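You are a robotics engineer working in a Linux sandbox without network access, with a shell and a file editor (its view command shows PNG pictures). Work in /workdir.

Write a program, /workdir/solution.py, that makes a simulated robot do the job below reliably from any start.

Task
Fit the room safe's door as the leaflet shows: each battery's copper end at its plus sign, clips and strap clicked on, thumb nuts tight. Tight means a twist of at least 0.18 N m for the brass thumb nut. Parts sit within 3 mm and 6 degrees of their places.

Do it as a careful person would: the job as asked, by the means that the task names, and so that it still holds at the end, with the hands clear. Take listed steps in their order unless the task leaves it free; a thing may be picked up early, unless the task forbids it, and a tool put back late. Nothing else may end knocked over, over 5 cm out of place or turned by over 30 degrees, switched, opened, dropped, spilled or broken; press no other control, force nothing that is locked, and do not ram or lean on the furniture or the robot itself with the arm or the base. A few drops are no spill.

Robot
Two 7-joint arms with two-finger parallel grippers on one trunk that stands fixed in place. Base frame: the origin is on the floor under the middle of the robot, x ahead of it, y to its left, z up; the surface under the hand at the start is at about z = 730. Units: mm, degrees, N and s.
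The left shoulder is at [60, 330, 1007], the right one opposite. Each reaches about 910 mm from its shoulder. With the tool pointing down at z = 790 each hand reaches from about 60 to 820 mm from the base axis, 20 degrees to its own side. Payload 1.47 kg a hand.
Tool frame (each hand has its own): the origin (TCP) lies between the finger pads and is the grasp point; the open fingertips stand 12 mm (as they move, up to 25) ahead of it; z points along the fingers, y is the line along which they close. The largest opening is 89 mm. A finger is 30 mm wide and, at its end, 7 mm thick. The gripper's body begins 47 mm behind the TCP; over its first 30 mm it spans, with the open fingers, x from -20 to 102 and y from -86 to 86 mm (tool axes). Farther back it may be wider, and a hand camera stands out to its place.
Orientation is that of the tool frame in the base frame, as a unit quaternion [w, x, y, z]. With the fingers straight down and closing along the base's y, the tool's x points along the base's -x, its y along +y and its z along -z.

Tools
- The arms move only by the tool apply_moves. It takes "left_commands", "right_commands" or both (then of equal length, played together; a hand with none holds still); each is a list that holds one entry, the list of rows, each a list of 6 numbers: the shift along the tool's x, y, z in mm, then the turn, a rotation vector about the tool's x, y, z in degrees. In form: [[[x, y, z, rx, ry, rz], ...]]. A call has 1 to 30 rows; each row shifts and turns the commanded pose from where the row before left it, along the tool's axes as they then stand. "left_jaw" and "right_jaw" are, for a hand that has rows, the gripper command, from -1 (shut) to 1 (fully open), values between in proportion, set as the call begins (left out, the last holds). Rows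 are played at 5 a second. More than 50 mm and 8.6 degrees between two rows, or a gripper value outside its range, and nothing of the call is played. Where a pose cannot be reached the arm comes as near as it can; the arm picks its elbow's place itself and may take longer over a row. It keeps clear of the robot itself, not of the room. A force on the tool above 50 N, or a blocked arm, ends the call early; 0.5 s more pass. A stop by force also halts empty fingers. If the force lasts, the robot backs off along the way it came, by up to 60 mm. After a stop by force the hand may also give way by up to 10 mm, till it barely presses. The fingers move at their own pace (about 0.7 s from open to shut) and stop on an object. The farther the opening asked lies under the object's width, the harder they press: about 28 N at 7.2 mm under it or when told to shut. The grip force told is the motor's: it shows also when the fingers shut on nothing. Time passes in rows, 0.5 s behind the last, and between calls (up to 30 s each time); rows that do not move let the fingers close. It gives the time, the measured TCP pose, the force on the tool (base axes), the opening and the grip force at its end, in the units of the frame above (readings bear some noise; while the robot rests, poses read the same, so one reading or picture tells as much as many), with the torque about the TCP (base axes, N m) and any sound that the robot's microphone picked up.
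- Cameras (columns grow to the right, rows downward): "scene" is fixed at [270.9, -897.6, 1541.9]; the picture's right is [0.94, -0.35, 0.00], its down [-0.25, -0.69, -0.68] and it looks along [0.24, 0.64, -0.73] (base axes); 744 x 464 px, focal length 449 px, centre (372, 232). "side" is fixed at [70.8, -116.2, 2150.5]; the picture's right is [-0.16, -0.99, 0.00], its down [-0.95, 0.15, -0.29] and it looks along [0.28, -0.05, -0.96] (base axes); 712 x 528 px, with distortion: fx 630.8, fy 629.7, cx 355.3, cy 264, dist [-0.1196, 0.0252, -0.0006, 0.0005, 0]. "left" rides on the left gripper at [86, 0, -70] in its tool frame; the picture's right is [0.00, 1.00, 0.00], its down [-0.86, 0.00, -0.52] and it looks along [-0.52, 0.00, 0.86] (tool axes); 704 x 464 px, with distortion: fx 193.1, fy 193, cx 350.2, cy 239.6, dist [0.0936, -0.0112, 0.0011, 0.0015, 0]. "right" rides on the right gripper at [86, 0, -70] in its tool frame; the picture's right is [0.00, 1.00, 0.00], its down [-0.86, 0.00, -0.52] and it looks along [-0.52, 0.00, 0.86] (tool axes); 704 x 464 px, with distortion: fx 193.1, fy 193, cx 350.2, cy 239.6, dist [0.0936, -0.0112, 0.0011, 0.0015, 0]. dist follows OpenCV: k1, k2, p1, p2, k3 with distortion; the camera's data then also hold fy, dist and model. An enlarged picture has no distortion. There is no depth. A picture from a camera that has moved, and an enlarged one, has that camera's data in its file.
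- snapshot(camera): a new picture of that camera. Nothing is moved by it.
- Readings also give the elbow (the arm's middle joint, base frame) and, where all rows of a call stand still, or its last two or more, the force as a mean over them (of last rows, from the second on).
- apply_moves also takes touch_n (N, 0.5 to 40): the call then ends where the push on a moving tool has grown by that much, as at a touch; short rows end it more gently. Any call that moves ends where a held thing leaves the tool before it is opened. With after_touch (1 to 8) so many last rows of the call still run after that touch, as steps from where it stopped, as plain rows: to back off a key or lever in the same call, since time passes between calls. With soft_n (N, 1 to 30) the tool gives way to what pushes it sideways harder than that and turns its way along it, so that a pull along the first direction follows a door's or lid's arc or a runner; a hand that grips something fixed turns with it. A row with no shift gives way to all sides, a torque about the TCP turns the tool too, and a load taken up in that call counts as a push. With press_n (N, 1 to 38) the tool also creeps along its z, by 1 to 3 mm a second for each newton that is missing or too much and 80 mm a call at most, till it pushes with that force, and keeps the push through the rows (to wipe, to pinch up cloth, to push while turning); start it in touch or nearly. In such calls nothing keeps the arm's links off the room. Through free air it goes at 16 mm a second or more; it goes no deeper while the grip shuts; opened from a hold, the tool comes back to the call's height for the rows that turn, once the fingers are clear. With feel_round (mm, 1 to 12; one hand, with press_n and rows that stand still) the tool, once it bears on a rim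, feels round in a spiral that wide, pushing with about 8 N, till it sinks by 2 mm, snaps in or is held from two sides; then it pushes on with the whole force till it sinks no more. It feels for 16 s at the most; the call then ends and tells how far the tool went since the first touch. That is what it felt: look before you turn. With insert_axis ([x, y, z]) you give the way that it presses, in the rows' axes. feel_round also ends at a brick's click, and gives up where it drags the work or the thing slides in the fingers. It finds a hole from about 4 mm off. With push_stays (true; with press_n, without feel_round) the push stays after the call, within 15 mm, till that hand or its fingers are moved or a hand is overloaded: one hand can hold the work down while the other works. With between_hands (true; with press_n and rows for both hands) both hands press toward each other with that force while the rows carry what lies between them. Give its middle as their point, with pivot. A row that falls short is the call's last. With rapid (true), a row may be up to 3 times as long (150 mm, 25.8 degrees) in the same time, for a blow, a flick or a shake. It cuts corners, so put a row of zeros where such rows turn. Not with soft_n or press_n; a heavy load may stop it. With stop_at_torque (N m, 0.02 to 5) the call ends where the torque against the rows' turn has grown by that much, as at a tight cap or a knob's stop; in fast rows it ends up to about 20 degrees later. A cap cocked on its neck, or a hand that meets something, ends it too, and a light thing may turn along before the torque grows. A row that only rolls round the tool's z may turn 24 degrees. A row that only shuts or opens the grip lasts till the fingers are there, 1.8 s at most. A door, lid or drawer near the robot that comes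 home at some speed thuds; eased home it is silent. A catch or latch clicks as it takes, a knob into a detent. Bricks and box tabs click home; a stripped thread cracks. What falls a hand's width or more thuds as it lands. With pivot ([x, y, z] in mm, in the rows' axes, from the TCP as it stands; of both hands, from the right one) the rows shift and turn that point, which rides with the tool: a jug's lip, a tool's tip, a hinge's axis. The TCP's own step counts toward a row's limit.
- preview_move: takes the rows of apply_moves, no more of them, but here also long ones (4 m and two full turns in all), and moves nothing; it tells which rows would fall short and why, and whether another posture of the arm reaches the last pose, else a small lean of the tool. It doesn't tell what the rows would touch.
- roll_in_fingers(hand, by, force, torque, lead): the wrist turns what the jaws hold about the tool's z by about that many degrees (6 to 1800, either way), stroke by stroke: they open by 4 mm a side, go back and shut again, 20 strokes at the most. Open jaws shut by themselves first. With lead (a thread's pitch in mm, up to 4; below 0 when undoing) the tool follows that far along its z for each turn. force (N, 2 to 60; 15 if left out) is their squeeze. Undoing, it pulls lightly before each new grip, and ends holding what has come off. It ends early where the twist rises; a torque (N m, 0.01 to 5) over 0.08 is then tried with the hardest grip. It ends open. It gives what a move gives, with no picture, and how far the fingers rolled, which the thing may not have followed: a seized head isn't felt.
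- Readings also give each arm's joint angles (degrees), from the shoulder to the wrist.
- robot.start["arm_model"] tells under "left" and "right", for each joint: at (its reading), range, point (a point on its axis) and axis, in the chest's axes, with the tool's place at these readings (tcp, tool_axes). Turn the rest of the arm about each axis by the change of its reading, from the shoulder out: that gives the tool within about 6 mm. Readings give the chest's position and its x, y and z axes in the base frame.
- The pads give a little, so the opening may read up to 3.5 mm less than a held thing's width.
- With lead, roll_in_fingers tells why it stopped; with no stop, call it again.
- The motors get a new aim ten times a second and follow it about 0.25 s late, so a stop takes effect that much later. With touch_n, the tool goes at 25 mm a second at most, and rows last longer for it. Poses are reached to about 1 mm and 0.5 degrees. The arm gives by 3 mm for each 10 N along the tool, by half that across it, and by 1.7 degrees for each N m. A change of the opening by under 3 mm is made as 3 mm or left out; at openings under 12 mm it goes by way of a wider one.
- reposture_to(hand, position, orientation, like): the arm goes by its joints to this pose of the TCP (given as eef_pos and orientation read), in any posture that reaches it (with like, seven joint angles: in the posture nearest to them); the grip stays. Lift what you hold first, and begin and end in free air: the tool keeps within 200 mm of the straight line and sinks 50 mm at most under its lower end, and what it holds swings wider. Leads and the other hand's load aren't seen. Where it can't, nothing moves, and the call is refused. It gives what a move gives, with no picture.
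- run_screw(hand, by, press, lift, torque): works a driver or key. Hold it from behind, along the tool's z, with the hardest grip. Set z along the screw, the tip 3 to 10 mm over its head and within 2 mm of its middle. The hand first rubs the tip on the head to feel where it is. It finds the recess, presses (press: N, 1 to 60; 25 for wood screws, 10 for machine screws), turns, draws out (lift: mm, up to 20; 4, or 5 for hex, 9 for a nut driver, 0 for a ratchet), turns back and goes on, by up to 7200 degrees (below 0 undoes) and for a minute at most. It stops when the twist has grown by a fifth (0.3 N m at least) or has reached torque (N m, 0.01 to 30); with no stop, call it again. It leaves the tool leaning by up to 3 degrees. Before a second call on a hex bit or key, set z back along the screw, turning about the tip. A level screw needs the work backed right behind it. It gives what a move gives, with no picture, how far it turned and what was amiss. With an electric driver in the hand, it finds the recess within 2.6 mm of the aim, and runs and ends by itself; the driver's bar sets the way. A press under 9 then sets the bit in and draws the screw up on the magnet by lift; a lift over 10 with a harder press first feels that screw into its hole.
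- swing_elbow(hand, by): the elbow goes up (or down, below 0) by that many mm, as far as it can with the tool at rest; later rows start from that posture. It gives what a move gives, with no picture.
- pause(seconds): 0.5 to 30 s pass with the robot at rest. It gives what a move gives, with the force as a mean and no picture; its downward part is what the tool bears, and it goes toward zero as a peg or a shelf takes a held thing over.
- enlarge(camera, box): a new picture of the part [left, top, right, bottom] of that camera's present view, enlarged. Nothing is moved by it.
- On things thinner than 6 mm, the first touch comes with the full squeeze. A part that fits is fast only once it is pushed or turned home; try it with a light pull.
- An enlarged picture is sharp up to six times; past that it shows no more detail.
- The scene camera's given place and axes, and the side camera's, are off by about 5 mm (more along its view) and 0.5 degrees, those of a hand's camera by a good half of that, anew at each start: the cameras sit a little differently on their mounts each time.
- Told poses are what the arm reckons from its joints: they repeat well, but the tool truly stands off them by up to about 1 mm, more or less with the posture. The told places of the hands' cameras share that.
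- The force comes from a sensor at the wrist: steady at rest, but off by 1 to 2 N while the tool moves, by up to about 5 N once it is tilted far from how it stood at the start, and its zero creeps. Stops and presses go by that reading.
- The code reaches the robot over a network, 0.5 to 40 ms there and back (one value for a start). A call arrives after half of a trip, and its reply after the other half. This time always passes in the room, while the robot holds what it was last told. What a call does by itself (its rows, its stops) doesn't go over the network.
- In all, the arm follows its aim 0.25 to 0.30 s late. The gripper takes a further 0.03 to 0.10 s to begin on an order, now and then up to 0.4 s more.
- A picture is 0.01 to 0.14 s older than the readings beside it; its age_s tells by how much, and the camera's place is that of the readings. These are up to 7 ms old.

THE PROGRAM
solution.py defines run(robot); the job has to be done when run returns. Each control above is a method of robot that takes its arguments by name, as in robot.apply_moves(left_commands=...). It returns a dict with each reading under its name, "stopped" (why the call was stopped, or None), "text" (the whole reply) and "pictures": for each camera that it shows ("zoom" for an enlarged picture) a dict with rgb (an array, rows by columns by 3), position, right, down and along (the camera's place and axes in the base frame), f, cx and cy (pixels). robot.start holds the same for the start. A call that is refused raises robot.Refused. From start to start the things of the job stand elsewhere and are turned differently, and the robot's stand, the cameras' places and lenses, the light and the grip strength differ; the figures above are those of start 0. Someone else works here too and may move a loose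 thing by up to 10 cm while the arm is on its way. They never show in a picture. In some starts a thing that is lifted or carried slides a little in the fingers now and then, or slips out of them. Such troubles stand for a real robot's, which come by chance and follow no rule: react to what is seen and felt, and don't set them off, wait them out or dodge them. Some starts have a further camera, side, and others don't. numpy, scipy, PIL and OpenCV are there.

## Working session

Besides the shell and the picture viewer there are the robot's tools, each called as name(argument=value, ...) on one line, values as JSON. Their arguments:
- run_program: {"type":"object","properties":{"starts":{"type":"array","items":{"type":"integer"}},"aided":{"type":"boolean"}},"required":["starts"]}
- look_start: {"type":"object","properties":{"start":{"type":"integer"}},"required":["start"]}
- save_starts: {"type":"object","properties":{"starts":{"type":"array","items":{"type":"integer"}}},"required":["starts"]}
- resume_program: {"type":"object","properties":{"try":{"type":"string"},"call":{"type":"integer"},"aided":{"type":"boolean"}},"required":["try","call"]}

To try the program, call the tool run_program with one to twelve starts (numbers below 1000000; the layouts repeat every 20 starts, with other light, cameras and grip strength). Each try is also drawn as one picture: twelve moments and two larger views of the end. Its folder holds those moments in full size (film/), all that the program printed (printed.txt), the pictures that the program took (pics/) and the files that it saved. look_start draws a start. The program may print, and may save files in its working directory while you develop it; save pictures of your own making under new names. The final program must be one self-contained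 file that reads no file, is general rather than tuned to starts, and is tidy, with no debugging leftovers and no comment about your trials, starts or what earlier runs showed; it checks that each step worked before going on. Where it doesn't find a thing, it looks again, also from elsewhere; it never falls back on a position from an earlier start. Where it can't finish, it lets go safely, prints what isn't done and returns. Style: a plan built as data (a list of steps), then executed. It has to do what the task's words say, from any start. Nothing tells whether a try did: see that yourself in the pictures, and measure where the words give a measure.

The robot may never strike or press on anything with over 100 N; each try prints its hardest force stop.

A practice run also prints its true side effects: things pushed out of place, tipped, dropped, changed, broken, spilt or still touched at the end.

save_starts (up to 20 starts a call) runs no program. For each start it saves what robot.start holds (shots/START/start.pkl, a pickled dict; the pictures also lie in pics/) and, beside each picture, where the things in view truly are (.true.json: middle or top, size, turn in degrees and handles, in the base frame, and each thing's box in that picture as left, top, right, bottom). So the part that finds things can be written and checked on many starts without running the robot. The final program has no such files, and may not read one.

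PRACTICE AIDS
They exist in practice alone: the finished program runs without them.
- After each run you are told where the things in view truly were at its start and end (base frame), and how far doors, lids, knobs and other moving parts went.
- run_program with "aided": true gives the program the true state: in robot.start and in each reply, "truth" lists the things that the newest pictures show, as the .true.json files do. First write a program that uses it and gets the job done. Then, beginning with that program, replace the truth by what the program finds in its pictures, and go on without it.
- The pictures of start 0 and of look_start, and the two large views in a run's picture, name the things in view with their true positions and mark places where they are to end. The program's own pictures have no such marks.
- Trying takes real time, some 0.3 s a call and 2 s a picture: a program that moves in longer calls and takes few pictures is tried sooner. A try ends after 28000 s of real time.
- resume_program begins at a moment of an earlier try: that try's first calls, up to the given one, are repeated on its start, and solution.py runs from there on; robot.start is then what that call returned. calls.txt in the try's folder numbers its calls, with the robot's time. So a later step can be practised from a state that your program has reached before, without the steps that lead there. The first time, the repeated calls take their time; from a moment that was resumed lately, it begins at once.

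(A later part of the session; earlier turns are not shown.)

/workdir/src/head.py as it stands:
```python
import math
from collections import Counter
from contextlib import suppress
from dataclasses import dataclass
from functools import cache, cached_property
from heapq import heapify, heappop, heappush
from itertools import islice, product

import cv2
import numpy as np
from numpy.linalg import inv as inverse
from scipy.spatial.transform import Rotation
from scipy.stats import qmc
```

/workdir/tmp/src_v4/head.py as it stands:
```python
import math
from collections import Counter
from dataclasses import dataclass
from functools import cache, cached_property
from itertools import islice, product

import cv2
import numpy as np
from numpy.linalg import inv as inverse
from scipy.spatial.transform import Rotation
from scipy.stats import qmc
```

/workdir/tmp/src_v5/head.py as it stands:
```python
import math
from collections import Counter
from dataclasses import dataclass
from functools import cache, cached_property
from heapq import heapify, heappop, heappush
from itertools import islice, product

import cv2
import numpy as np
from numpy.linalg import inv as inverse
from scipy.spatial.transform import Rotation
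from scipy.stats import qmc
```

```bash
cd /workdir && cat src/h_look.py src/i_work.py
```

```text
# ---------------------------------------------------------------- looking

# Where the cameras look over the table from: arm, the camera's place, yaw and pitch.
SURVEYS = (
    ((0, (570, 150, 1190), 0, 19), (0, (450, 150, 1190), 0, 0), (1, (570, -600, 1190), 0, 19),
     (1, (450, -600, 1190), 0, 0), (1, (450, -230, 1190), 0, 0), (1, (570, -230, 1190), 0, 19)),
    ((0, (360, 230, 1170), 30, 0), (0, (620, 200, 1170), 0, 8), (0, (520, 20, 1170), -30, 0),
     (1, (370, -130, 1170), 30, 0), (1, (500, -400, 1170), 0, 0), (1, (640, -520, 1170), 0, 12),
     (1, (400, -720, 1170), -40, 0)))
SLOTS = (33, 11, -11, -33)


def outline_of(kind, frame):
    return carry(frame, kind.rough.hull[::5])


def pad_frame(tool, width):
    """An upright frame between the fingertips, with its y along the line on which they close."""
    return flat(*carry(tool, (0, 0, fingertip(width) - 3)), heading(tool[:3, 1]) + 90)


class Lookout:
    """Takes the pictures that keep the bench up to date."""

    def __init__(self, bench, planner):
        self.bench, self.planner = bench, planner

    def survey(self, views, fallen=False):
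        """Look over the whole table."""
        bench, pictures = self.bench, []
        for side, eye, yaw, pitch in views:
            arm = self.planner.arms[side]
            self.planner.travel(arm, lens_pose(eye, yaw, pitch), width=89)
            if not arm.calibrated:
                arm.calibrate()
                arm.set_width(89)
            pictures.append(arm.look())
        bench.find_fixtures(pictures)
        bench.review(pictures)
        bench.find_parts(pictures, fallen)
        note("survey", [(t.kind.name, t.middle[:2].round(), round(t.score, 2)) for t in bench.fixtures() + bench.loose])  #dev

    def pictures_of(self, point, radius, count):
        """Pictures of all that is within a radius of a point, each from another direction."""
        sights, hand = [], None
        rim = point + np.array([bearing(angle) for angle in range(0, 360, 45)]) * radius
        for arm, tool in self.planner.views(point, max(190, 1.9 * radius)):
            sight = unit(point - carry(tool, CAMERA_IN_TOOL[:3, 3]))
            if hand in (None, arm) and all(sight @ other < 0.85 for other in sights):
                self.planner.travel(arm, tool, width=89)
                hand, sights = arm, sights + [sight]
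                yield arm.look_at(rim, 0)
                if len(sights) == count:
                    return
        if not sights:
            raise Trouble("there is no place to look from")

    def search(self, kind, point, radius):
        """Look for a part within a radius of a point, however it may lie; the likeliest first."""
        point, closely = np.array([*point[:2], TABLE + 12]), radius < 50
        pictures = list(self.pictures_of(point, radius + kind.size, 3 if closely else 2))
        record("search", pictures, kind, pose(point), radius)  #dev
        self.bench.review(pictures)
        self.bench.find_parts(pictures, but=kind)
        return self.bench.identify(kind, pictures, point, radius, 3 if closely else 1)

    def find(self, kind, point):
        """Find a part that isn't known to lie anywhere: near a point first, then all over."""
        bench = self.bench

        def sweeps():
            if point is not None:
                yield self.search(kind, point, 115)
            for views in SURVEYS:
                known = list(bench.loose)
                self.survey(views, fallen=True)
                guesses = [thing for thing in bench.loose if thing.kind is kind and thing not in known]
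                bench.loose = [thing for thing in bench.loose if thing not in guesses]
                yield guesses
                for x in (-75, 75):
                    yield self.search(kind, carry(bench.door.frame, (x, 0, 0)), 100)

        # A weak likeness will do only once there has been a look all over.
        found = []
        for count, guesses in enumerate(sweeps()):
            for guess in guesses:
                if all(part.score < 0.5 for part in found):
                    found += self.search(kind, guess.middle, 20)
            if any(part.score > 0.42 or count > 2 for part in found):
                bench.loose += distinct(found, 1)
                return bench.loose[-1]
        raise Lost(f"no {kind.name} is to be found")

    def see_door(self, picture, shift=2.0, others=()):
        """Fit the door to a near picture, most exactly where the camera looks."""
        bench = self.bench
        middle = picture.on_table(np.array(picture.rgb.shape[1::-1]) / 2)
        others = [*bench.solids(bench.door), *others]
        frame, score = fit(DOOR.shape, bench.door.frame, [picture], (shift, shift, 1.5, 0.3, 0.3, shift / 4),
                           others, pose(middle))
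        note("  door", round(score, 2), (inverse(bench.door.frame) @ frame)[:3, 3], turn_of(inverse(bench.door.frame) @ frame), frame[2, 3].round(2))  #dev
        record("door", [picture], DOOR, frame)  #dev
        if score < 0.35:
            raise DoorMoved("the door isn't where it was")
        bench.move_door(turned_about(middle, righting(frame[:3, 2]), frame))

    def read_plus_signs(self):
        """For each battery slot, the yaw in the door's frame that points to its yellow plus."""
        yellow = Counter()
        for picture in self.pictures_of(carry(self.bench.door.frame, (-100, 0, 8)), 65, 3):
            self.see_door(picture, 7)
            for slot, side in product(SLOTS, (1, -1)):
                patch = [(-110 + side * x, slot + y, 7.4)
                         for x in np.arange(13, 20, 0.4) for y in np.arange(-2.6, 2.7, 0.4)]
                colours = np.log(sample(picture.rgb, picture.project(carry(self.bench.door.frame, patch))) + 8.0)
                yellow[slot] += side * np.percentile(colours[:, 0] - colours[:, 2], 90)
            note("  plus", dict(yellow))  #dev
            if all(abs(yellow[slot]) > 0.3 for slot in SLOTS):
                return {slot: 0 if yellow[slot] > 0 else 180 for slot in SLOTS}
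        raise Trouble("the plus signs can't be read")

    def see_part(self, arm, part):
        """Look from near at a part that is about to be taken, and note exactly where it lies."""
        kind, others = part.kind, self.bench.near(part.middle, 120, part)
        picture = arm.look_at(outline_of(kind, part.frame), 22)
        start = part.frame  #dev
        part.refit([picture], (3, 3, 1.5, 3, 3, 7) if part.perched else (7, 7, 0.8, 0.3, 0.3, 7), others)
        note("  see", kind.name, round(part.score, 2), (inverse(start) @ part.frame)[:3, 3], turn_of(inverse(start) @ part.frame))  #dev
        record("see", [picture], kind, part.frame)  #dev
        if part.score < 0.42:
            raise Trouble(f"the {kind.name} isn't where it was")

    def see_grip(self, arm, part):
        """Note how a part sits in the fingers that have just closed on it."""
        kind = part.kind
        picture = arm.look_at(outline_of(kind, part.frame), 8)
        pads = pad_frame(picture.tool, arm.grip)
        tilting, spin = 6 if part.perched or part.tilt > 10 else 0.5, kind.period if part.tilt < 10 else 360
        firm, shoved = (fit(kind.shape, part.frame, [picture], leeway, self.bench.near(part.middle, 100), pads)
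                        for leeway in ((1, 3, 0.8, tilting, tilting, min(4, spin)),
                                       (4, 4, 1.5, 2 * tilting, 2 * tilting, min(12, spin))))
        frame, score = shoved if shoved[1] > firm[1] + 0.15 else firm
        note("  held", round(score, 2), "moved", (inverse(pads) @ frame)[:3, 3] - (inverse(pads) @ part.frame)[:3, 3], turn_of(inverse(part.frame) @ frame))  #dev
        record("held", [picture], kind, frame)  #dev
        if score < 0.38:
            raise Trouble(f"the {kind.name} doesn't sit in the fingers as it should")
        arm.load = Thing(kind, inverse(picture.tool) @ frame, score)

    def see_load(self, arm, margin):
        """Note how the load sits now; gives the picture, and whether it still sits square."""
        load = arm.load
        picture = arm.look_at(outline_of(load.kind, arm.measured() @ load.frame), margin)
        frame = picture.tool @ load.frame
        # The freer a fit, the better it has to be to count: it is steady, has sagged or has tilted.
        steady, sagged, tilted = (
            fit(load.kind.shape, frame, [picture], leeway, pivot=pad_frame(picture.tool, arm.grip))
            for leeway in ((0.3,) * 6, (0.5, 0.3, 7, 0.3, 0.5, min(6, load.kind.period)), (7, 1, 7, 2, 16, 3)))
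        choice = np.argmax((steady[1], sagged[1] - 0.12, tilted[1] - 0.28))
        seen, score = ((frame, steady[1]), sagged, tilted)[choice]
        load.frame = inverse(picture.tool) @ seen
        note("  load", round(steady[1], 2), round(sagged[1], 2), round(tilted[1], 2), choice, (inverse(frame) @ seen)[:3, 3], turn_of(inverse(frame) @ seen), arm.read("width"))  #dev
        record("load", [picture], load.kind, seen)  #dev
        return picture, choice < 2 and score > 0.35

    def is_seated(self, picture, kind, seat):
        """Whether a picture shows a part in its seat, which is given in the door's frame."""
        bench = self.bench
        self.see_door(picture, 3, [(kind.rough, bench.door.frame @ seat)])
        seat = bench.door.frame @ seat
        frame, score = fit(kind.shape, seat, [picture], (2, 2, 3, 3, 3, min(5, kind.period / 2)), bench.solids())
        off = inverse(seat) @ frame
        note("  seated", round(score, 2), off[:3, 3], turn_of(off))  #dev
        record("seated", [picture], kind, frame)  #dev
        return score > 0.4 and in_place(kind, off)


def in_place(kind, off):
    """Whether a part that is so far off its seat is near enough."""
    spin = wrap(heading(off[:3, 0]), kind.period) if kind.period > 90 else 0
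    return np.linalg.norm(carry(off, kind.middle) - kind.middle) < 2.7 and math.hypot(slant(off[:3, 2]), spin) < 5.5


# ---------------------------------------------------------------- the work

@dataclass(frozen=True)
class Step:
    """One part to fit."""
    name: str
    kind: Kind
    seat: tuple  # x, y, z and yaw in the door's frame. With no yaw, the plus sign tells it.
    lead: float  # So far over its seat the part may first meet something.
    finish: str = "rest"
    stand: float = 0.0  # So far over its seat it stands when it is to be finished.


PLAN = [
    Step("first locking bar", BAR, (113.5, 48, 9, 0), 18.5),
    Step("second locking bar", BAR, (113.5, -48, 9, 0), 18.5),
    Step("first clip", CLIP, (123, 48, 17.8, 0), 10, "click"),
    Step("second clip", CLIP, (123, -48, 17.8, 0), 10, "click"),
    Step("yoke", YOKE, (71.6, 0, 27, 0), 12.5),
    Step("key barrel", BARREL, (-52, 72, 5, 0), 9),
    Step("motor", MOTOR, (-8.8, 34, 5, 0), 5),
    Step("small gear", SMALL_GEAR, (20, -33, 7, 6), 18),
    Step("large gear", LARGE_GEAR, (20, 4, 7.6, 0), 17.5),
    Step("circuit board", BOARD, (-34, -50, 11, 0), 7),
    *(Step(f"battery {n}", BATTERY, (-110, slot, 7.4, None), 9.5, "drop", 4.4)
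      for n, slot in enumerate(SLOTS, 1)),
    Step("battery strap", STRAP, (-110, 0, 13.6, 0), 9, "click", 1.0),
    Step("gear bridge", BRIDGE, (20, 0, 27, 0), 13.5),
    Step("first thumb nut", NUT, (20, 72, 31, 0), 9.5, "screw", 6.4),
    Step("second thumb nut", NUT, (20, -72, 31, 0), 9.5, "screw", 6.4),
]
LEAN_TO_FINISH = {"rest": 40, "drop": 30, "click": 10, "screw": 0}
TIGHT = 0.3  # N m
ATTEMPTS = 9


class Fitter:
    """Carries out a plan, with whichever hand suits each part."""

    def __init__(self, robot, plan):
        self.plan = plan
        self.arms = [Arm(robot, "left"), Arm(robot, "right")]
        self.bench = Bench(Counter(step.kind for step in plan))
        self.planner = Planner(self.bench, self.arms)
        self.lookout = Lookout(self.bench, self.planner)
        self.plus = None
        self.last_seen = None  # Where the part in work was when its exact pose was lost.
        self.finished = set()  # Steps whose part was let go in its seat.
        self.door_known = False

    def seat_of(self, step):
        """A step's seat in the door's frame."""
        x, y, z, yaw = step.seat
        return flat(x, y, z, self.plus[y] if yaw is None else yaw)

    # Taking and leaving

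    def take(self, move):
        arm, part, hold = move.arm, move.part, move.hold
        self.bench.loose.remove(part)
        self.planner.tried.append(hold)
        self.last_seen = part.middle
        hover = self.planner.cruising(backed(part.frame @ hold.tool, 28))
        self.planner.travel(arm, hover, width=hold.width + move.play)
        arm.lift_elbow()
        self.lookout.see_part(arm, part)
        tool = part.frame @ hold.tool
        arm.go(backed(tool, 28))
        if arm.move(tool, step=5, touch_n=6) and np.linalg.norm(arm.aim[:3, 3] - tool[:3, 3]) > 2:
            raise Trouble(f"the fingers met something on their way to the {part.kind.name}")
        arm.grip = hold.width
        arm.set_width(hold.width - 10)
        note("  grip", hold.width, move.play, arm.read("width"), arm.read("grip_force"), arm.read("contact_force"), arm.read("joint angles"))  #dev
        if not arm.holding or arm.read("width") > hold.width + 2.5:
            raise Trouble(f"the fingers didn't close on the {part.kind.name}")
        self.lookout.see_grip(arm, part)

    def lift(self, arm):
        """Lift the load gently out of what it may be caught in; tells whether it came free."""
        return not arm.move(raised(arm.aim, 20), step=3, touch_n=12)

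    def let_go(self, arm, play):
        """Open the fingers by play and draw them clear."""
        arm.load, self.last_seen = None, carry(arm.measured(), (0, 0, 20))
        arm.set_width(max(arm.read("width"), arm.grip) + play)
        self.draw_back(arm)

    def draw_back(self, arm):
        back = backed(arm.aim, 28)
        arm.go(back, self.planner.cruising(back), step=20)

    def set_down(self, arm, frame):
        """Leave the load on the table at a pose; tells whether the place was free."""
        kind, tool = arm.load.kind, frame @ inverse(arm.load.frame)
        rests = slant(frame[:3, 2]) < 1 and lowest(kind.rough, frame) < TABLE + 0.5
        self.planner.travel(arm, raised(tool, 32))
        if not arm.move(raised(tool, 8), step=5, touch_n=5):
            arm.move(raised(tool, -5 * rests), step=1.5, touch_n=3)
        if not arm.holding:
            raise Trouble(f"the {kind.name} has slipped out")
        if arm.aim[2, 3] > tool[2, 3] + 8:
            return False
        self.let_go(arm, 8)
        if rests:
            self.bench.loose.append(Thing(kind, frame))
            self.last_seen = None
        return True

    def free_hand(self, arm):
        """After a trouble: set down what the hand still holds, and get it clear."""
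        if arm.load and arm.holding and (arm.aim[2, 3] > TABLE + 110 or self.lift(arm)):
            kind = arm.load.kind
            arm.go(self.planner.cruising(arm.aim, arm.load))
            self.lookout.see_load(arm, 15)
            hold = Hold(kind, inverse(arm.load.frame), arm.grip, 0, False)
            part = Thing(kind, arm.aim @ arm.load.frame)
            for frame, _ in islice(self.planner.places(arm, part, hold), 0, 12, 3):
                if self.set_down(arm, frame):
                    return
            raise Trouble(f"there is no place for the {kind.name}")
        if arm.load or lowest(fingers(20), arm.aim) < TABLE + CRUISE - 10:
            taken, slipped = self.last_seen, not arm.holding
            self.let_go(arm, 6 * (arm.read("width") < arm.grip + 3))
            if slipped and taken is not None:
                # The hand has gone on a little since the part fell.
                back = taken - self.last_seen
                self.last_seen += unit(back) * min(np.linalg.norm(back), 45)

    # Fitting

    def line_up(self, arm, step, seat):
        """Bring the load exactly over a seat, given in the door's frame, by pictures of both."""
        def over(height):
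            return raised(self.bench.door.frame @ seat, height) @ inverse(arm.load.frame)

        self.planner.travel(arm, self.planner.cruising(over(step.lead + 10), arm.load))
        for looks in range(4):
            picture, square = self.lookout.see_load(arm, 25)
            if not square:
                raise Trouble(f"the {step.kind.name} has slid in the fingers")
            self.lookout.see_door(picture, 2 if looks else 4, [(step.kind.rough, picture.tool @ arm.load.frame)])
            goal = over(step.lead + 4)
            miss = np.abs(outline_of(step.kind, goal @ arm.load.frame)
                          - outline_of(step.kind, picture.tool @ arm.load.frame)).max()
            note("  line", round(miss, 2))  #dev
            arm.go(goal, step=25)
            if looks and miss < 2:
                return
        raise Trouble(f"the {step.kind.name} won't line up")

    def lower(self, arm, step, seat):
        """Lower the load into its seat, feeling for it if it meets a rim; tells whether it is in."""
        tool = raised(self.bench.door.frame @ seat, step.stand) @ inverse(arm.load.frame)
        inside = tool[2, 3] + np.clip(0.55 * (step.lead - step.stand), 1.8, 4.0)
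        arm.heard = ""
        arm.move(raised(tool, 0 if step.finish == "drop" else -4), step=2, touch_n=6)
        note("  down", arm.measured()[:3, 3] - tool[:3, 3], arm.read("contact_force"), arm.heard)  #dev
        if arm.holding and arm.measured()[2, 3] > inside:
            arm.feel_round(3, 10)
            note("  felt", arm.measured()[:3, 3] - tool[:3, 3], arm.read("contact_force"), [l for l in arm.reading["text"].splitlines() if not l.startswith(("left", "right", "chest"))])  #dev
        if not arm.holding:
            raise Trouble(f"the {step.kind.name} has slipped out")
        return arm.measured()[2, 3] < inside

    def click(self, arm, step):
        """Push harder and harder till the part snaps on; then try it with a light pull."""
        bottom = raised(arm.aim, -14)
        for force in (12, 15, 18, 21, 24, 28):
            if "snap" not in arm.heard:
                arm.move(bottom, step=1, touch_n=force)
                note("  push", force, arm.measured()[:3, 3] - bottom[:3, 3] - (0, 0, 14), arm.read("contact_force"), arm.heard)  #dev
        here = arm.aim  #dev
        fast = arm.move(raised(arm.aim, 5), step=0.5, touch_n=3.5)
        note("  pull", fast, arm.measured()[:3, 3] - here[:3, 3], arm.read("contact_force"), arm.heard)  #dev
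        if not (fast and arm.holding):
            raise Trouble(f"the {step.kind.name} didn't click on")

    def screw(self, arm, step):
        """Run a nut down its stud till the twist has risen to tight."""
        arm.load, wrist, stopped = None, arm.read("joint angles")[6], None
        for _ in range(5):
            if not stopped:
                stopped = arm.call("roll_in_fingers", hand=arm.name, by=1800, force=15, torque=TIGHT, lead=1.0)
                note("  roll", stopped, arm.reading.get("fingers rolled"), arm.read("eef_pos"), arm.read("joint angles"), arm.heard)  #dev
        arm.roll(wrist - arm.read("joint angles")[6])
        if "torque" not in (stopped or ""):
            raise Trouble(f"the {step.kind.name} didn't get tight ({stopped or 'it goes on turning'})")

    def insert(self, move, step):
        """Take a part to its seat, fasten it and let it go."""
        arm, door = move.arm, self.bench.door
        seat = inverse(door.frame) @ raised(move.goal, -step.stand)
        begun = move.part.perched and apart(move.part.frame, move.goal) < 2.5 and move.part.tilt < 6
        self.take(move)
        if begun:
            seat = min(alike(step.kind, seat), key=lambda frame: np.linalg.norm(door.frame @ frame - move.part.frame))
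        elif move.part.perched and not self.lift(arm):
            raise Trouble(f"the {step.kind.name} is caught")
        if not (begun and self.lower(arm, step, seat)):
            for _ in range(3):
                self.line_up(arm, step, seat)
                if self.lower(arm, step, seat):
                    break
                if not self.lift(arm):
                    raise Trouble(f"the {step.kind.name} is caught")
            else:
                raise Trouble(f"the {step.kind.name} doesn't go in")
        if step.finish in ("click", "screw"):
            getattr(self, step.finish)(arm, step)
        self.finished.add(step)
        self.let_go(arm, 0 if step.finish == "screw" else RELEASE - 1)
        picture = arm.look_at(outline_of(step.kind, door.frame @ seat), 25)
        if not self.lookout.is_seated(picture, step.kind, seat):
            raise Trouble(f"the {step.kind.name} doesn't look seated")
        self.tick_off(step)

    def tick_off(self, step):
        self.bench.fitted[step] = Thing(step.kind, self.bench.door.frame @ self.seat_of(step))
        self.last_seen = None
        self.planner.tried.clear()

    # Keeping track

    def find_door(self):
        """Look over the table till the door and the leaflet are found, and read the plus signs."""
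        bench = self.bench
        for views in SURVEYS:
            self.lookout.survey(views)
            if bench.door and bench.leaflet and (self.plus or not bench.lacking()):
                break
        if not (bench.door and bench.leaflet):
            raise Lost("the door and the leaflet aren't both to be found")
        self.plus = self.plus or self.lookout.read_plus_signs()
        self.door_known = True

    def looks_seated(self, step):
        seat = self.seat_of(step)
        middle = carry(self.bench.door.frame @ seat, step.kind.middle)
        return any(self.lookout.is_seated(picture, step.kind, seat)
                   for picture in self.lookout.pictures_of(middle, step.kind.size + 25, 2))

    def inspect(self):
        """Look over the parts fitted so far, and take up again the steps that are in doubt."""
        bench = self.bench
        pictures = [picture for x in (-80, 80)
                    for picture in self.lookout.pictures_of(carry(bench.door.frame, (x, 0, 15)), 105, 1)]
        for step in list(bench.fitted):
            part = bench.fitted.pop(step)
            if any(self.lookout.is_seated(picture, step.kind, self.seat_of(step))
                   for picture in sorted(pictures, key=lambda picture: -picture.shows(part))):
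                self.tick_off(step)

    def carry_out(self, step):
        """Get a step done, from whatever state it is in; tells whether a part had to be moved."""
        bench = self.bench
        for arm in self.arms:
            self.free_hand(arm)
        if not self.door_known:
            self.find_door()
        if step in self.finished:
            if self.looks_seated(step):
                self.tick_off(step)
                return False
            self.finished.discard(step)
            self.last_seen = (bench.door.frame @ self.seat_of(step))[:3, 3]
        for _ in range(5):
            parts = [part for part in bench.loose if part.kind is step.kind]
            if not parts or self.last_seen is not None and bench.lacking()[step.kind]:
                parts = [self.lookout.find(step.kind, self.last_seen)]
            seat = raised(bench.door.frame @ self.seat_of(step), step.stand)
            move = self.planner.choose(parts, seat, LEAN_TO_FINISH[step.finish])
            if not move:
                self.last_seen = parts[0].middle
                bench.loose.remove(parts[0])
                raise Trouble(f"there is no way to take the {step.kind.name}")
            note(" direct" if move.to_seat else " ferry", move.arm.name, move.hold.width, round(move.hold.lean), move.play, round(move.cost, 1), move.goal[:3, 3], slant(move.goal[:3, 2]).round(), "pick", slant(-(move.part.frame @ move.hold.tool)[:3, 2]).round(), "put", slant(-(move.goal @ move.hold.tool)[:3, 2]).round())  #dev
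            if move.to_seat:
                self.insert(move, step)
                return True
            self.ferry(move)
        raise Trouble(f"the {step.kind.name} won't come to lie so that it can be fitted")

    def ferry(self, move):
        """Take a part and set it down where, or how, it is better to take."""
        arm = move.arm
        self.take(move)
        if move.part.perched and not self.lift(arm):
            raise Trouble(f"the {move.part.kind.name} is caught")
        self.planner.travel(arm, self.planner.cruising(move.goal @ inverse(arm.load.frame), arm.load))
        self.lookout.see_load(arm, 15)
        if not self.set_down(arm, move.goal):
            raise Trouble(f"something lies where the {move.part.kind.name} was to go")

    def work(self):
        """Do the steps in their order; returns those that aren't done."""
        for arm in self.arms:
            arm.go(raised(arm.aim, max(0.0, arm.berth[2, 3] - arm.aim[2, 3])))
            arm.reposture(arm.berth)
        troubles = Counter()
        while (left := [step for step in self.plan if step not in self.bench.fitted]) and troubles[left[0]] < ATTEMPTS:
            try:
                note("STEP", left[0].name, max(arm.reading["time"] for arm in self.arms))  #dev
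                if self.carry_out(left[0]) and (troubles[left[0]] or len(left) == 1):
                    self.inspect()
            except Trouble as trouble:
                print(f"{left[0].name}: {trouble}")
                troubles[left[0]] += ATTEMPTS // 2 + 1 if isinstance(trouble, Lost) else 1
                self.door_known &= not isinstance(trouble, DoorMoved) and troubles[left[0]] % 3 > 0
        return left

    def withdraw(self):
        for arm in self.arms:
            try:
                self.free_hand(arm)
                self.planner.park(arm)
            except Trouble as trouble:
                print(f"The {arm.name} hand isn't parked: {trouble}")


def run(robot):
    fitter = Fitter(robot, PLAN)
    left = fitter.work()
    fitter.withdraw()
    print("Not done: " + ", ".join(step.name for step in left) if left else "The safe's door is fitted.")
```

```bash
cd /workdir && cp -r src tmp/src_v6 && cat t3.py && cat x_dev.py && cat rep.py && cat ed.py && (OMP_NUM_THREADS=1 python t3.py > tmp/t3.out 2>&1 &) ; ls runs | tail -30
```

```text
from dev import *
import time,truth
WANT=Counter({BAR:2,CLIP:2,YOKE:1,BARREL:1,MOTOR:1,SMALL_GEAR:1,LARGE_GEAR:1,BOARD:1,BATTERY:4,STRAP:1,BRIDGE:1,NUT:2})
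NAME={'guide clip':'clip','worm motor':'motor','double-a battery':'battery'}
OLD=(0,5,7,11,13,14,15,17)
def survey_pics(i):
    if i in OLD:
        FM=ld('tmp/fing.pkl')[1]; N=CAMERA_IN_TOOL; n=OLD.index(i)
        D=ld(f'runs/008_start{i}/data.pkl'); M={h:inverse(N)@inverse(FM[2*n+k])@N for k,h in enumerate(('right','left'))}
        S=[d for k,d in D.items() if k[0]=='s']; return [Picture(d,M[d['hand']],[fingers(round(d['width']))],np.median([table_colour(e['rgb']) for e in S if e['hand']==d['hand']],axis=0)) for d in S]
    return [getpic(f'runs/013_start{i}',n) for n in range(1,7)]
if __name__=='__main__':
  Bs=ld('tmp/benches.pkl')
  for i in map(int,sys.argv[1:]) if sys.argv[1:] else range(20):
    P=survey_pics(i)
    t=time.time(); B=Bench(WANT); B.find_fixtures(P); t1=time.time(); B.find_parts(P)
    err=[]
    for tr in truth.things(i):
        c=[th for th in B.loose if th.kind.name==NAME.get(tr['name'],tr['name'])]
        if c:
            th=min(c,key=lambda th:np.hypot(*(th.frame[:2,3]-tr['centre'][:2]))); err.append(np.hypot(*(th.frame[:2,3]-tr['centre'][:2])))
            if th.kind.period>90 and abs(wrap(turn_of(th.frame)[2]-tr['yaw'],th.kind.period))>3: print('yaw',tr['name'],turn_of(th.frame),tr['yaw'])
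    print(i,'%.1f %.1f'%(t1-t,time.time()-t1),'door %.2f leaf %.2f rack %.2f'%(B.door.score,B.leaflet.score,B.rack.score if B.rack else 0),[k.name for k in B.lacking()],'err',np.sort(err)[-3:],'low',[(t.kind.name,round(t.score,2)) for t in sorted(B.loose,key=lambda t:t.score)[:3]],flush=True)
    Bs[i]=[(t.kind.name,t.frame) for t in B.fixtures()+B.loose]

import pickle, traceback, time
LOG=[]; NPIC=[0]
np.set_printoptions(precision=2,suppress=True,linewidth=200,legacy='1.25')
def note(*w): print(*w)
def record(tag,pictures,kind,frame,radius=0):
    B=FITTER[0].bench
    LOG.append(dict(tag=tag,n=pictures[0].n,ns=[p.n for p in pictures],kind=kind.name,frame=frame.copy(),radius=radius,things=[(t.kind.name,t.frame.copy()) for t in B.fixtures()+B.loose],fitted=[(s.name,t.frame.copy()) for s,t in B.fitted.items()]))
    pickle.dump(LOG,open('log.pkl','wb'))
def keep(p,data,self):
    NPIC[0]+=1; p.n=NPIC[0]; p.w=self.read('width')
    d={k:v for k,v in data.items() if k!='rgb'}; d.update(mount=self.mount,width=p.w,hand=self.name,aim=self.aim,table=p.table,jpg=cv2.imencode('.png',data['rgb'])[1]); pickle.dump(d,open(f'p{p.n}.pkl','wb'))
    print('  [p%d]'%p.n,end='')
FITTER=[]
_init=Fitter.__init__
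def init(self,*a): _init(self,*a); FITTER[:]=[self]
Fitter.__init__=init
_run=run
def run(robot):
    try: _run(robot)
    except Exception: print(traceback.format_exc())
    import resource; print('MEM',resource.getrusage(resource.RUSAGE_SELF).ru_maxrss//1024,'MB cpu',round(time.process_time()))
    print('\n'*1500)
import sys,re,glob
for d in sorted(glob.glob(f'runs/{sys.argv[1]}_start*'),key=lambda s:int(s.split('start')[1])):
    if len(sys.argv)>2 and d.split('start')[1] not in sys.argv[2:]: continue
    print('==',d); step=''
    for l in open(d+'/printed.txt'):
        l=re.sub(r'\s*\[p\d+\]','',l.rstrip()).strip()
        if not l: continue
        w=l.split()[0]; v=[float(x) for x in re.findall(r'-?\d+\.?\d*(?:e-?\d+)?',l)]
        bad=False
        if w=='STEP': step=l[5:]
        elif w=='down': bad=abs(v[2])>1.5 or max(map(abs,v[:2]))>1.3
        elif w=='seated': bad=v[0]<0.52 or max(map(abs,v[1:4]))>1.3 or max(map(abs,v[4:6]))>2.5
        elif w=='door': bad=v[0]<0.5 or max(map(abs,v[1:3]))>2.2
        elif w=='see': bad=v[0]<0.55 or max(map(abs,v[1:3]))>5.5
        elif w=='held': bad=v[0]<0.5 or max(map(abs,v[1:4]))>2.2
        elif w=='load': bad=max(v[:3])<0.5 or v[3]>0
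        elif w=='grip': bad=abs(v[2]-v[0])>2
        elif w=='pull': bad='snap' not in l or 'None' in l
        elif w=='direct': bad=v[1]>25 or v[2]<9
        elif w in('push','roll','line','plus','elbow','survey'): pass
        else: bad=True
        if bad: print('  ',step[:24].ljust(24),l[:230])
def sub(p,*pairs):
    p='/workdir/src/'+p; s=open(p).read()
    for a,b in zip(pairs[::2],pairs[1::2]):
        assert s.count(a)==1,(p,a,s.count(a))
        s=s.replace(a,b)
    open(p,'w').write(s)
def between(p,start,end,new):
    p='/workdir/src/'+p; s=open(p).read(); i=s.index(start); j=s.index(end,i) if end else len(s)
    open(p,'w').write(s[:i]+new+s[j:])
013_start6
013_start8
013_start9
014_start11
015_start0
015_start11
015_start13
015_start7
016_start1
016_start2
016_start3
016_start6
017_start1
017_start14
017_start15
017_start2
017_start4
017_start5
017_start8
017_start9
018_start0
018_start1
018_start2
018_start3
019_start10
019_start4
019_start5
019_start6
019_start7
019_start9
```

```bash
cd /workdir && cat rep2.sh; grep -n "unwind\|refused\|missed" runs/019_start6/printed.txt | cut -c1-420 | head -20; wc -l runs/019_start6/calls.txt; grep -n "reposture\|swing" runs/019_start6/calls.txt | cut -c1-200 | head -20; cat dev.py
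```

```text
#!/bin/bash
# rep2.sh RUN starts... : story of tumble runs
r=$1; shift
for s in "$@"; do echo "=== $s"; sed 's/\[p[0-9]*\]//g' runs/${r}_start$s/printed.txt | grep -v '^\s*$' | grep -vE '^\s*(door|seated 0\.[5-9]|push|pull|line|roll|plus|elbow|survey|load 0\.[5-9]|down|identify|see [a-z ]* 0\.[5-9]|held 0\.[5-9]|grip|MEM|JOB)' | sed 's/time: .*right_joint angles/RJ/; s/  */ /g' | cut -c1-170; done
22:  missed [-4.21 -0.09  1.95] [-5.56  9.28  2.93] time: 178.8 | left_eef_pos: [359.3, 480.5, 1085.4] | left_orientation: [0.001, 0.976, 0.216, -0.002] | left_contact_force: [-1.0, 0.2, -0.5] | left_wrist_torque: [-0.03, -0.14, 0.0] | left_width: 88.7 | left_grip_force: 0.1 | left_joint angles: [-56.3, -30.3, 21.8, 123.2, 10.9, 85.6, -13.2] | left_elbow: [18.0, 231.1, 1285.0] | right_eef_pos: [293.3, 66.5, 832.2] | 
23:  missed [-3.94 -0.63  2.52] [-5.59  9.24  2.86] time: 179.6 | left_eef_pos: [359.3, 480.5, 1085.4] | left_orientation: [0.001, 0.976, 0.216, -0.002] | left_contact_force: [-0.9, 0.1, -0.5] | left_wrist_torque: [-0.02, -0.13, 0.0] | left_width: 88.7 | left_grip_force: 0.1 | left_joint angles: [-56.3, -30.2, 21.8, 123.2, 10.9, 85.6, -13.2] | left_elbow: [18.0, 231.1, 1285.0] | right_eef_pos: [292.5, 66.7, 832.3] | 
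24:  unwind [-135.6, -67.6, 174.5, 55.6, -140.6, -94.6, 122.0] [271.0, -130.0, 1070.1] [292.5, 66.7, 832.3]
25:first locking bar: reposture_to was refused (it found no way there; nothing moved)
28:  missed [ -9.53 -60.76 -54.33] [-7.19 10.12  2.87] time: 187.1 | left_eef_pos: [359.2, 480.6, 1085.4] | left_orientation: [0.001, 0.976, 0.216, -0.002] | left_contact_force: [-0.9, 0.0, -0.4] | left_wrist_torque: [0.0, -0.13, -0.01] | left_width: 88.7 | left_grip_force: 0.0 | left_joint angles: [-56.3, -30.3, 21.8, 123.2, 10.9, 85.6, -13.2] | left_elbow: [18.0, 231.1, 1285.0] | right_eef_pos: [285.2, 61.4, 885.5]
29:  missed [ -9.05 -54.89 -48.07] [-6.93  9.36  2.26] time: 187.9 | left_eef_pos: [359.2, 480.6, 1085.4] | left_orientation: [0.001, 0.976, 0.216, -0.002] | left_contact_force: [-1.0, 0.1, -0.5] | left_wrist_torque: [-0.01, -0.14, -0.01] | left_width: 88.7 | left_grip_force: 0.0 | left_joint angles: [-56.3, -30.3, 21.8, 123.2, 10.9, 85.6, -13.2] | left_elbow: [18.0, 231.1, 1285.0] | right_eef_pos: [283.4, 61.8, 877.
30:  unwind [-135.1, -59.3, 174.8, 63.1, -141.2, -94.8, 122.4] [261.1, -136.9, 1112.0] [283.4, 61.8, 877.1]
31:first locking bar: reposture_to was refused (it found no way there; nothing moved)
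34:  missed [-12.13 -76.77 -55.06] [-7.19  9.46  2.3 ] time: 193.5 | left_eef_pos: [359.3, 480.6, 1085.4] | left_orientation: [0.001, 0.976, 0.216, -0.002] | left_contact_force: [-1.0, 0.0, -0.7] | left_wrist_torque: [0.0, -0.14, -0.01] | left_width: 88.7 | left_grip_force: 0.1 | left_joint angles: [-56.3, -30.3, 21.8, 123.2, 10.9, 85.6, -13.2] | left_elbow: [18.0, 231.1, 1285.0] | right_eef_pos: [276.9, 57.9, 899.0]
35:  missed [-11.92 -68.85 -46.49] [-6.18  8.81  2.54] time: 194.3 | left_eef_pos: [359.3, 480.5, 1085.4] | left_orientation: [0.001, 0.976, 0.216, -0.002] | left_contact_force: [-0.9, 0.0, -0.5] | left_wrist_torque: [-0.01, -0.12, -0.01] | left_width: 88.7 | left_grip_force: 0.0 | left_joint angles: [-56.3, -30.3, 21.8, 123.2, 10.9, 85.6, -13.2] | left_elbow: [18.0, 231.1, 1285.0] | right_eef_pos: [274.4, 58.0, 887.
36:  unwind [-134.6, -56.6, 174.9, 66.4, -141.5, -94.7, 122.4] [255.1, -139.0, 1124.2] [274.4, 58.0, 887.6]
37:first locking bar: reposture_to was refused (it found no way there; nothing moved)
39:  missed [-4.93 35.88 33.49] [-0.31  0.56  0.26] time: 198.2 | left_eef_pos: [359.2, 480.5, 1085.5] | left_orientation: [0.001, 0.976, 0.216, -0.002] | left_contact_force: [-1.0, -0.1, -0.6] | left_wrist_torque: [0.0, -0.14, -0.01] | left_width: 88.7 | left_grip_force: 0.1 | left_joint angles: [-56.3, -30.3, 21.8, 123.2, 10.9, 85.6, -13.2] | left_elbow: [18.0, 231.1, 1285.0] | right_eef_pos: [269.9, 54.6, 917.6] |
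40:  missed [-5.55 32.48 31.21] [-0.31  0.56  0.26] time: 198.9 | left_eef_pos: [359.2, 480.6, 1085.4] | left_orientation: [0.002, 0.976, 0.216, -0.001] | left_contact_force: [-1.1, 0.2, -0.6] | left_wrist_torque: [-0.03, -0.15, -0.01] | left_width: 88.7 | left_grip_force: 0.1 | left_joint angles: [-56.3, -30.3, 21.8, 123.2, 10.9, 85.6, -13.2] | left_elbow: [18.0, 231.1, 1285.0] | right_eef_pos: [269.3, 53.7, 921.6] 
41:  unwind [-134.8, -50.6, 175.3, 70.7, -141.7, -94.8, 123.5] [245.9, -149.1, 1153.0] [269.3, 53.7, 921.6]
42:first locking bar: reposture_to was refused (it found no way there; nothing moved)
44:  missed [-4.66 29.17 27.62] [-0.58  0.07 -0.06] time: 200.6 | left_eef_pos: [359.2, 480.5, 1085.4] | left_orientation: [0.001, 0.976, 0.216, -0.002] | left_contact_force: [-1.4, -0.2, -0.2] | left_wrist_torque: [0.03, -0.21, -0.01] | left_width: 88.7 | left_grip_force: 0.0 | left_joint angles: [-56.3, -30.2, 21.8, 123.2, 10.9, 85.6, -13.2] | left_elbow: [18.0, 231.1, 1285.0] | right_eef_pos: [267.8, 52.5, 926.5] 
45:  missed [-4.17 25.31 24.47] [-0.61  0.04 -0.14] time: 201.4 | left_eef_pos: [359.2, 480.6, 1085.4] | left_orientation: [0.001, 0.976, 0.216, -0.002] | left_contact_force: [-1.3, 0.0, -0.4] | left_wrist_torque: [0.01, -0.19, -0.01] | left_width: 88.7 | left_grip_force: 0.2 | left_joint angles: [-56.3, -30.3, 21.8, 123.2, 10.9, 85.6, -13.2] | left_elbow: [18.0, 231.1, 1285.0] | right_eef_pos: [267.6, 52.6, 931.5] |
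46:  unwind [-134.2, -49.0, 174.6, 71.4, -141.6, -95.2, 123.7] [242.0, -149.8, 1160.1] [267.6, 52.6, 931.5]
47:first locking bar: reposture_to was refused (it found no way there; nothing moved)
723 runs/019_start6/calls.txt
2:2 4.7 s reposture_to
4:4 9.6 s reposture_to
37:37 75.8 s swing_elbow
64:64 170.6 s swing_elbow
72:72 180.4 s swing_elbow
82:82 188.8 s swing_elbow
90:90 195.2 s swing_elbow
95:95 199.8 s swing_elbow
98:98 202.3 s swing_elbow
101:101 204.8 s swing_elbow
104:104 207.3 s swing_elbow
107:107 209.7 s swing_elbow
111:111 216.4 s swing_elbow
122:122 231.9 s reposture_to
124:124 237.9 s reposture_to
721:721 2054.8 s reposture_to
723:723 2058.3 s reposture_to
import glob,pickle,sys,os
_src=open('/workdir/src/head.py').read()+''.join(open(f).read() for f in sorted(glob.glob('/workdir/src/[a-z]_*.py')))
exec(compile(_src,'/workdir/solution.py','exec'))
np.set_printoptions(precision=2,suppress=True,linewidth=170)
def ld(f): return pickle.load(open(f if f.endswith('.pkl') else f+'.pkl','rb'))
def ortho(pic,frame,xr,yr,z,s=4,grid=10):
    xs=np.arange(xr[0],xr[1],1/s); ys=np.arange(yr[1],yr[0],-1/s)
    X,Y=np.meshgrid(xs,ys); P=carry(frame,np.dstack([X,Y,X*0+z]))
    im=sample(pic.rgb,pic.project(P))[:,:,::-1].copy()
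    im=(255*(im/255.)**0.7).astype(np.uint8); o=im.copy()
    for x in range(-(-xr[0]//grid)*grid,xr[1],grid):
        u=int((x-xr[0])*s); cv2.line(o,(u,0),(u,im.shape[0]),(0,255,255) if x%50 else (0,0,255),1)
    for y in range(-(-yr[0]//grid)*grid,yr[1],grid):
        v=int((yr[1]-y)*s); cv2.line(o,(0,v),(im.shape[1],v),(0,255,255) if y%50 else (0,0,255),1)
    im=cv2.addWeighted(im,.75,o,.25,0)
    for x in range(-(-xr[0]//grid)*grid,xr[1],grid): cv2.putText(im,str(x),(int((x-xr[0])*s)-8,10),0,.33,(255,255,255),1)
    for y in range(-(-yr[0]//grid)*grid,yr[1],grid): cv2.putText(im,str(y),(0,int((yr[1]-y)*s)+3),0,.33,(255,255,255),1)
    return im
def overlay(pic,items,k=1,gamma=.7,im=None):
    if im is None: im=cv2.resize((255*(pic.rgb[:,:,::-1]/255.)**gamma).astype(np.uint8),None,fx=k,fy=k,interpolation=cv2.INTER_CUBIC)
    for i,it in enumerate(items):
        P,T,W=pic.contour(it[0],it[1],it[2] if len(it)>2 else ())
        for u,v in (pic.project(P)+.5)*k-.5: cv2.circle(im,(int(u*16),int(v*16)),12,[(0,255,0),(255,0,255),(0,0,255),(255,255,0)][i%4],-1,cv2.LINE_AA,4)
    return im
def tile(ims,cols,out='/workdir/tmp/m.png',labels=None):
    H=max(i.shape[0] for i in ims); W=max(i.shape[1] for i in ims); rows=-(-len(ims)//cols)
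    M=np.zeros((rows*H,cols*W,3),np.uint8)
    for k,im in enumerate(ims):
        M[k//cols*H:k//cols*H+im.shape[0],k%cols*W:k%cols*W+im.shape[1]]=im
        if labels: cv2.putText(M,str(labels[k]),(k%cols*W+3,k//cols*H+14),0,.45,(0,255,255),1)
    cv2.imwrite(out,M)
KN={k.name:k for k in list(globals().values()) if isinstance(k,Kind)}
@cache
def tables(run,hand):
    T=[]
    for n in range(1,11):
        if not os.path.exists(f'{run}/p{n}.pkl'): break
        d=ld(f'{run}/p{n}.pkl')
        if d['hand']==hand and d['width']>80: T.append(table_colour(cv2.imdecode(d['jpg'],-1)))
    return np.median(T,axis=0)
def getpic(run,n,screens=True):
    d=ld(f'{run}/p{n}.pkl'); d['rgb']=cv2.imdecode(d['jpg'],-1)
    if d.get('bgr'): d['rgb']=d['rgb'][:,:,::-1].copy()
    p=Picture(d,d['mount'],[fingers(round(d['width']))] if screens else [],d['table'] if 'table' in d else tables(run,d['hand'])); p.w=d['width']; p.n=n; return p
def show(run,sel,cols=2,k=1,raw=False):
    L=ld(f'{run}/log.pkl'); ims=[]; lab=[]
    for i in sel:
        e=L[i]; p=getpic(run,e['n']); im=overlay(p,[] if raw else [(KN[e['kind']].shape,e['frame'])]); ims.append(cv2.resize(im,None,fx=k,fy=k,interpolation=cv2.INTER_AREA)); lab.append(f"{i} {e['tag']} {e['kind']} p{e['n']}")
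    tile(ims,cols,labels=lab)
def note(*w): print(*w)
def record(*a): pass
```

```bash
cd /workdir && sed -n '1,21p;47,75p' runs/019_start6/printed.txt | sed 's/time: .*right_eef_pos/REP/; s/| right_orient.*right_joint/RJ/' | cut -c1-260; sed -n '50,75p' runs/019_start6/calls.txt
```

```text
JOB 2
STEP first locking bar 9.6
  [p1]  [p2]  [p3]  [p4]  [p5]  [p6]  [p7]  [p8]  [p9]  [p10]survey [('door', array([ 391., -160.]), 0.71), ('leaflet', array([ 700., -191.]), 0.78), ('battery rack', array([469., 101.]), 0.7), ('strap', array([385., 165.]), 0.94), ('battery', array([633., 139
  [p11]  door 0.85 [-0.36  1.11 -0.34] [0.   0.   0.08] 729.6
  plus {33: 0.7750914192654559, 11: -0.8034375048932985, -11: 0.8801510881151136, -33: -0.8504475396450711}
TUMBLE locking bar left 18 10 tilt 78.0 drop 45
  elbow ([201.9, 189.1, 1227.0], [34.9, 34.1, 40.3, 108.7, -28.7, 37.8, -1.3]) [ 116.09  160.28 1244.89] [166.9, 178.0, 1239.0] [48.1, 29.3, 25.3, 109.7, -14.4, 34.8, -10.6]
  [p12]  see locking bar 0.58 [-0.12 -0.39 -0.1 ] [ 0.01  0.03 -0.53]
  grip 18 14 18.0 27.4 [-0.2, 0.3, 0.8] [50.8, 36.6, 22.0, 108.8, -18.3, 28.5, -8.6]
  [p13]  held 0.53 moved [-0.04 -1.86 -0.16] [-0.03  0.14 -0.33]
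  [p14]  load 0.63 0.67 0.68 0 [-0.  0.  0.] [-0. -0. -0.] 18.0
  [p15]  [p16]  gone large gear [245.09 -29.89 738.36] [0.0921142, 0.07647958648247166]
  identify locking bar [(0.67, array([278.,  32., 736.]), 90), (0.59, array([280.,  26., 742.]), 0), (0.57, array([282.,  21., 737.]), 90)]
  [p17]  [p18]  [p19]  gone small gear [340.09 116.32 738.83] [0.22805803866569982]
  identify locking bar [(0.59, array([278.,  32., 738.]), 90), (0.53, array([280.,  27., 743.]), 0), (0.52, array([281.,  21., 738.]), 90)]
FOUND locking bar 0.59 [277.73  32.38 737.99] tilt 90
 ferry right 18 90 5 126.8 [284.27  60.01 753.86] 35.0 pick 40.0 put 55.0
  elbow ([-178.9, -232.1, 1155.1], [-11.0, -57.2, 104.3, 153.5, 73.9, 15.1, 15.5]) [  75.69 -288.62 1301.25] [-54.1, -243.0, 1268.0] [-16.1, -28.2, 84.6, 156.1, -57.9, 5.8, 114.4]
  [p20]  see locking bar 0.55 [-0.05  0.01  0.02] [-0.01 -0.08  0.  ]
  grip 18 5 18.0 27.6 [3.0, 0.9, -1.4] [-36.1, -48.9, 103.6, 152.3, -54.5, -13.6, 121.9]
  [p21]  held 0.71 moved [-0.15  1.22 -0.44] [-1.28  0.39  0.26]
first locking bar: reposture_to was refused (it found no way there; nothing moved)
STEP first locking bar 202.3
  missed [-3.42 21.66 21.39] [-0.08  0.8  -0.  ] REP: [266.3, 51.7, 936.3] RJ angles: [-134.3, -47.8, 174.4, 72.8, -141.1, -94.8, 123.4] | right_elbow: [239.9, -153.1, 1165.2] | right hand out of reach, approached as far as the arm can: row 1 (row 1: joint 3, 
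  missed [-3.23 18.59 19.13] [-0.08  0.8  -0.  ] REP: [265.9, 51.6, 940.1] RJ angles: [-134.0, -47.4, 174.2, 72.8, -141.0, -95.2, 123.6] | right_elbow: [238.0, -153.0, 1167.0] | right hand out of reach, approached as far as the arm can: row 1 (row 1: joint 3, 
  unwind [-134.0, -47.4, 174.2, 72.8, -141.0, -95.2, 123.6] [238.0, -153.0, 1167.0] [265.9, 51.6, 940.1]
first locking bar: reposture_to was refused (it found no way there; nothing moved)
STEP first locking bar 204.8
  missed [-3.22 13.01 13.32] [-0.45  0.35  0.17] REP: [264.7, 50.2, 948.1] RJ angles: [-133.7, -45.7, 173.5, 74.0, -140.8, -95.0, 123.9] | right_elbow: [233.9, -155.9, 1174.0] | right hand out of reach, approached as far as the arm can: row 1 (row 1: joint 3, 
  missed [-3.16 10.41 12.29] [-0.45  0.35  0.17] REP: [263.7, 50.1, 950.7] RJ angles: [-133.5, -45.4, 173.4, 74.2, -140.7, -95.2, 124.0] | right_elbow: [233.1, -155.9, 1176.0] | right hand out of reach, approached as far as the arm can: row 1 (row 1: joint 3, 
  unwind [-133.5, -45.4, 173.4, 74.2, -140.7, -95.2, 124.0] [233.1, -155.9, 1176.0] [263.7, 50.1, 950.7]
first locking bar: reposture_to was refused (it found no way there; nothing moved)
STEP first locking bar 207.3
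  missed [-2.48  5.69  7.12] [0. 0. 0.] REP: [262.2, 48.6, 957.7] RJ angles: [-133.2, -44.4, 173.0, 74.6, -140.5, -95.7, 124.3] | right_elbow: [231.1, -158.0, 1180.0] | right hand out of reach, approached as far as the arm can: row 1 (row 1: joint 3, 6 at its 
  missed [-2.31  3.21  5.23] [-0.62  0.76 -0.11] REP: [261.9, 48.5, 960.8] RJ angles: [-133.5, -43.3, 173.3, 75.6, -140.5, -94.9, 124.2] | right_elbow: [229.0, -161.1, 1183.9] | right hand out of reach, approached as far as the arm can: row 1 (row 1: joint 3, 
  unwind [-133.5, -43.3, 173.3, 75.6, -140.5, -94.9, 124.2] [229.0, -161.1, 1183.9] [261.9, 48.5, 960.8]
first locking bar: reposture_to was refused (it found no way there; nothing moved)
STEP first locking bar 209.7
  missed [-42.21 -62.05  15.7 ] [  6.87  -0.35 -15.56] REP: [348.2, -405.8, 1071.2] RJ angles: [-173.9, 5.9, 155.8, 106.1, -175.6, -79.7, 170.6] | right_elbow: [80.1, -349.8, 1303.1] | right hand out of reach, approached as far as the arm can: row 17 (row 17: 
  missed [-38.26 -55.95  14.2 ] [  6.78  -0.21 -14.06] REP: [349.2, -413.0, 1072.7] RJ angles: [-174.1, 5.4, 154.7, 105.4, -175.5, -80.0, 170.7] | right_elbow: [82.0, -350.1, 1303.1] | right hand out of reach, approached as far as the arm can: row 1 (row 1: jo
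  unwind [-174.1, 5.4, 154.7, 105.4, -175.5, -80.0, 170.7] [82.0, -350.1, 1303.1] [349.2, -413.0, 1072.7]
first locking bar: reposture_to was refused (it found no way there; nothing moved)
GIVE UP first locking bar
  [p24]  load 0.73 0.76 0.78 0 [0. 0. 0.] [ 0.  0. -0.] 18.0
STEP second locking bar 237.9
  [p25]  [p26]  [p27]  [p28]  [p29]  [p30]survey [('door', array([ 391., -159.]), 0.71), ('leaflet', array([ 700., -191.]), 0.81), ('battery rack', array([469., 101.]), 0.7), ('strap', array([385., 165.]), 0.94), ('battery', array([633., 139.]), 0.94), ('gear 
 direct right 18 0 14 2.7 [ 343.33 -278.43  738.99] 0.0 pick 0.0 put 0.0
  [p31]  see locking bar 0.62 [-1.6  -1.2  -0.17] [0.   0.03 0.03]
  grip 18 14 18.0 27.8 [-0.6, 0.1, 0.4] [-31.7, 20.7, 27.3, 131.9, -18.2, 31.1, 25.8]
  [p32]  held 0.73 moved [0.08 0.24 0.  ] [-0.01  0.04  0.1 ]
50 98.7 s apply_moves
51 98.7 s enlarge
52 101.0 s apply_moves
53 101.0 s enlarge
54 121.8 s apply_moves
55 121.8 s enlarge
56 124.1 s apply_moves
57 124.1 s enlarge
58 127.9 s apply_moves
59 127.9 s enlarge
60 159.3 s apply_moves
61 163.5 s apply_moves
62 166.5 s apply_moves
63 167.9 s apply_moves
64 170.6 s swing_elbow
65 170.6 s enlarge
66 171.5 s apply_moves
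67 173.3 s apply_moves
68 174.2 s apply_moves
69 174.3 s enlarge
70 178.8 s apply_moves
71 179.6 s apply_moves
72 180.4 s swing_elbow
73 181.4 s apply_moves
74 182.4 s apply_moves
75 183.4 s apply_moves
```

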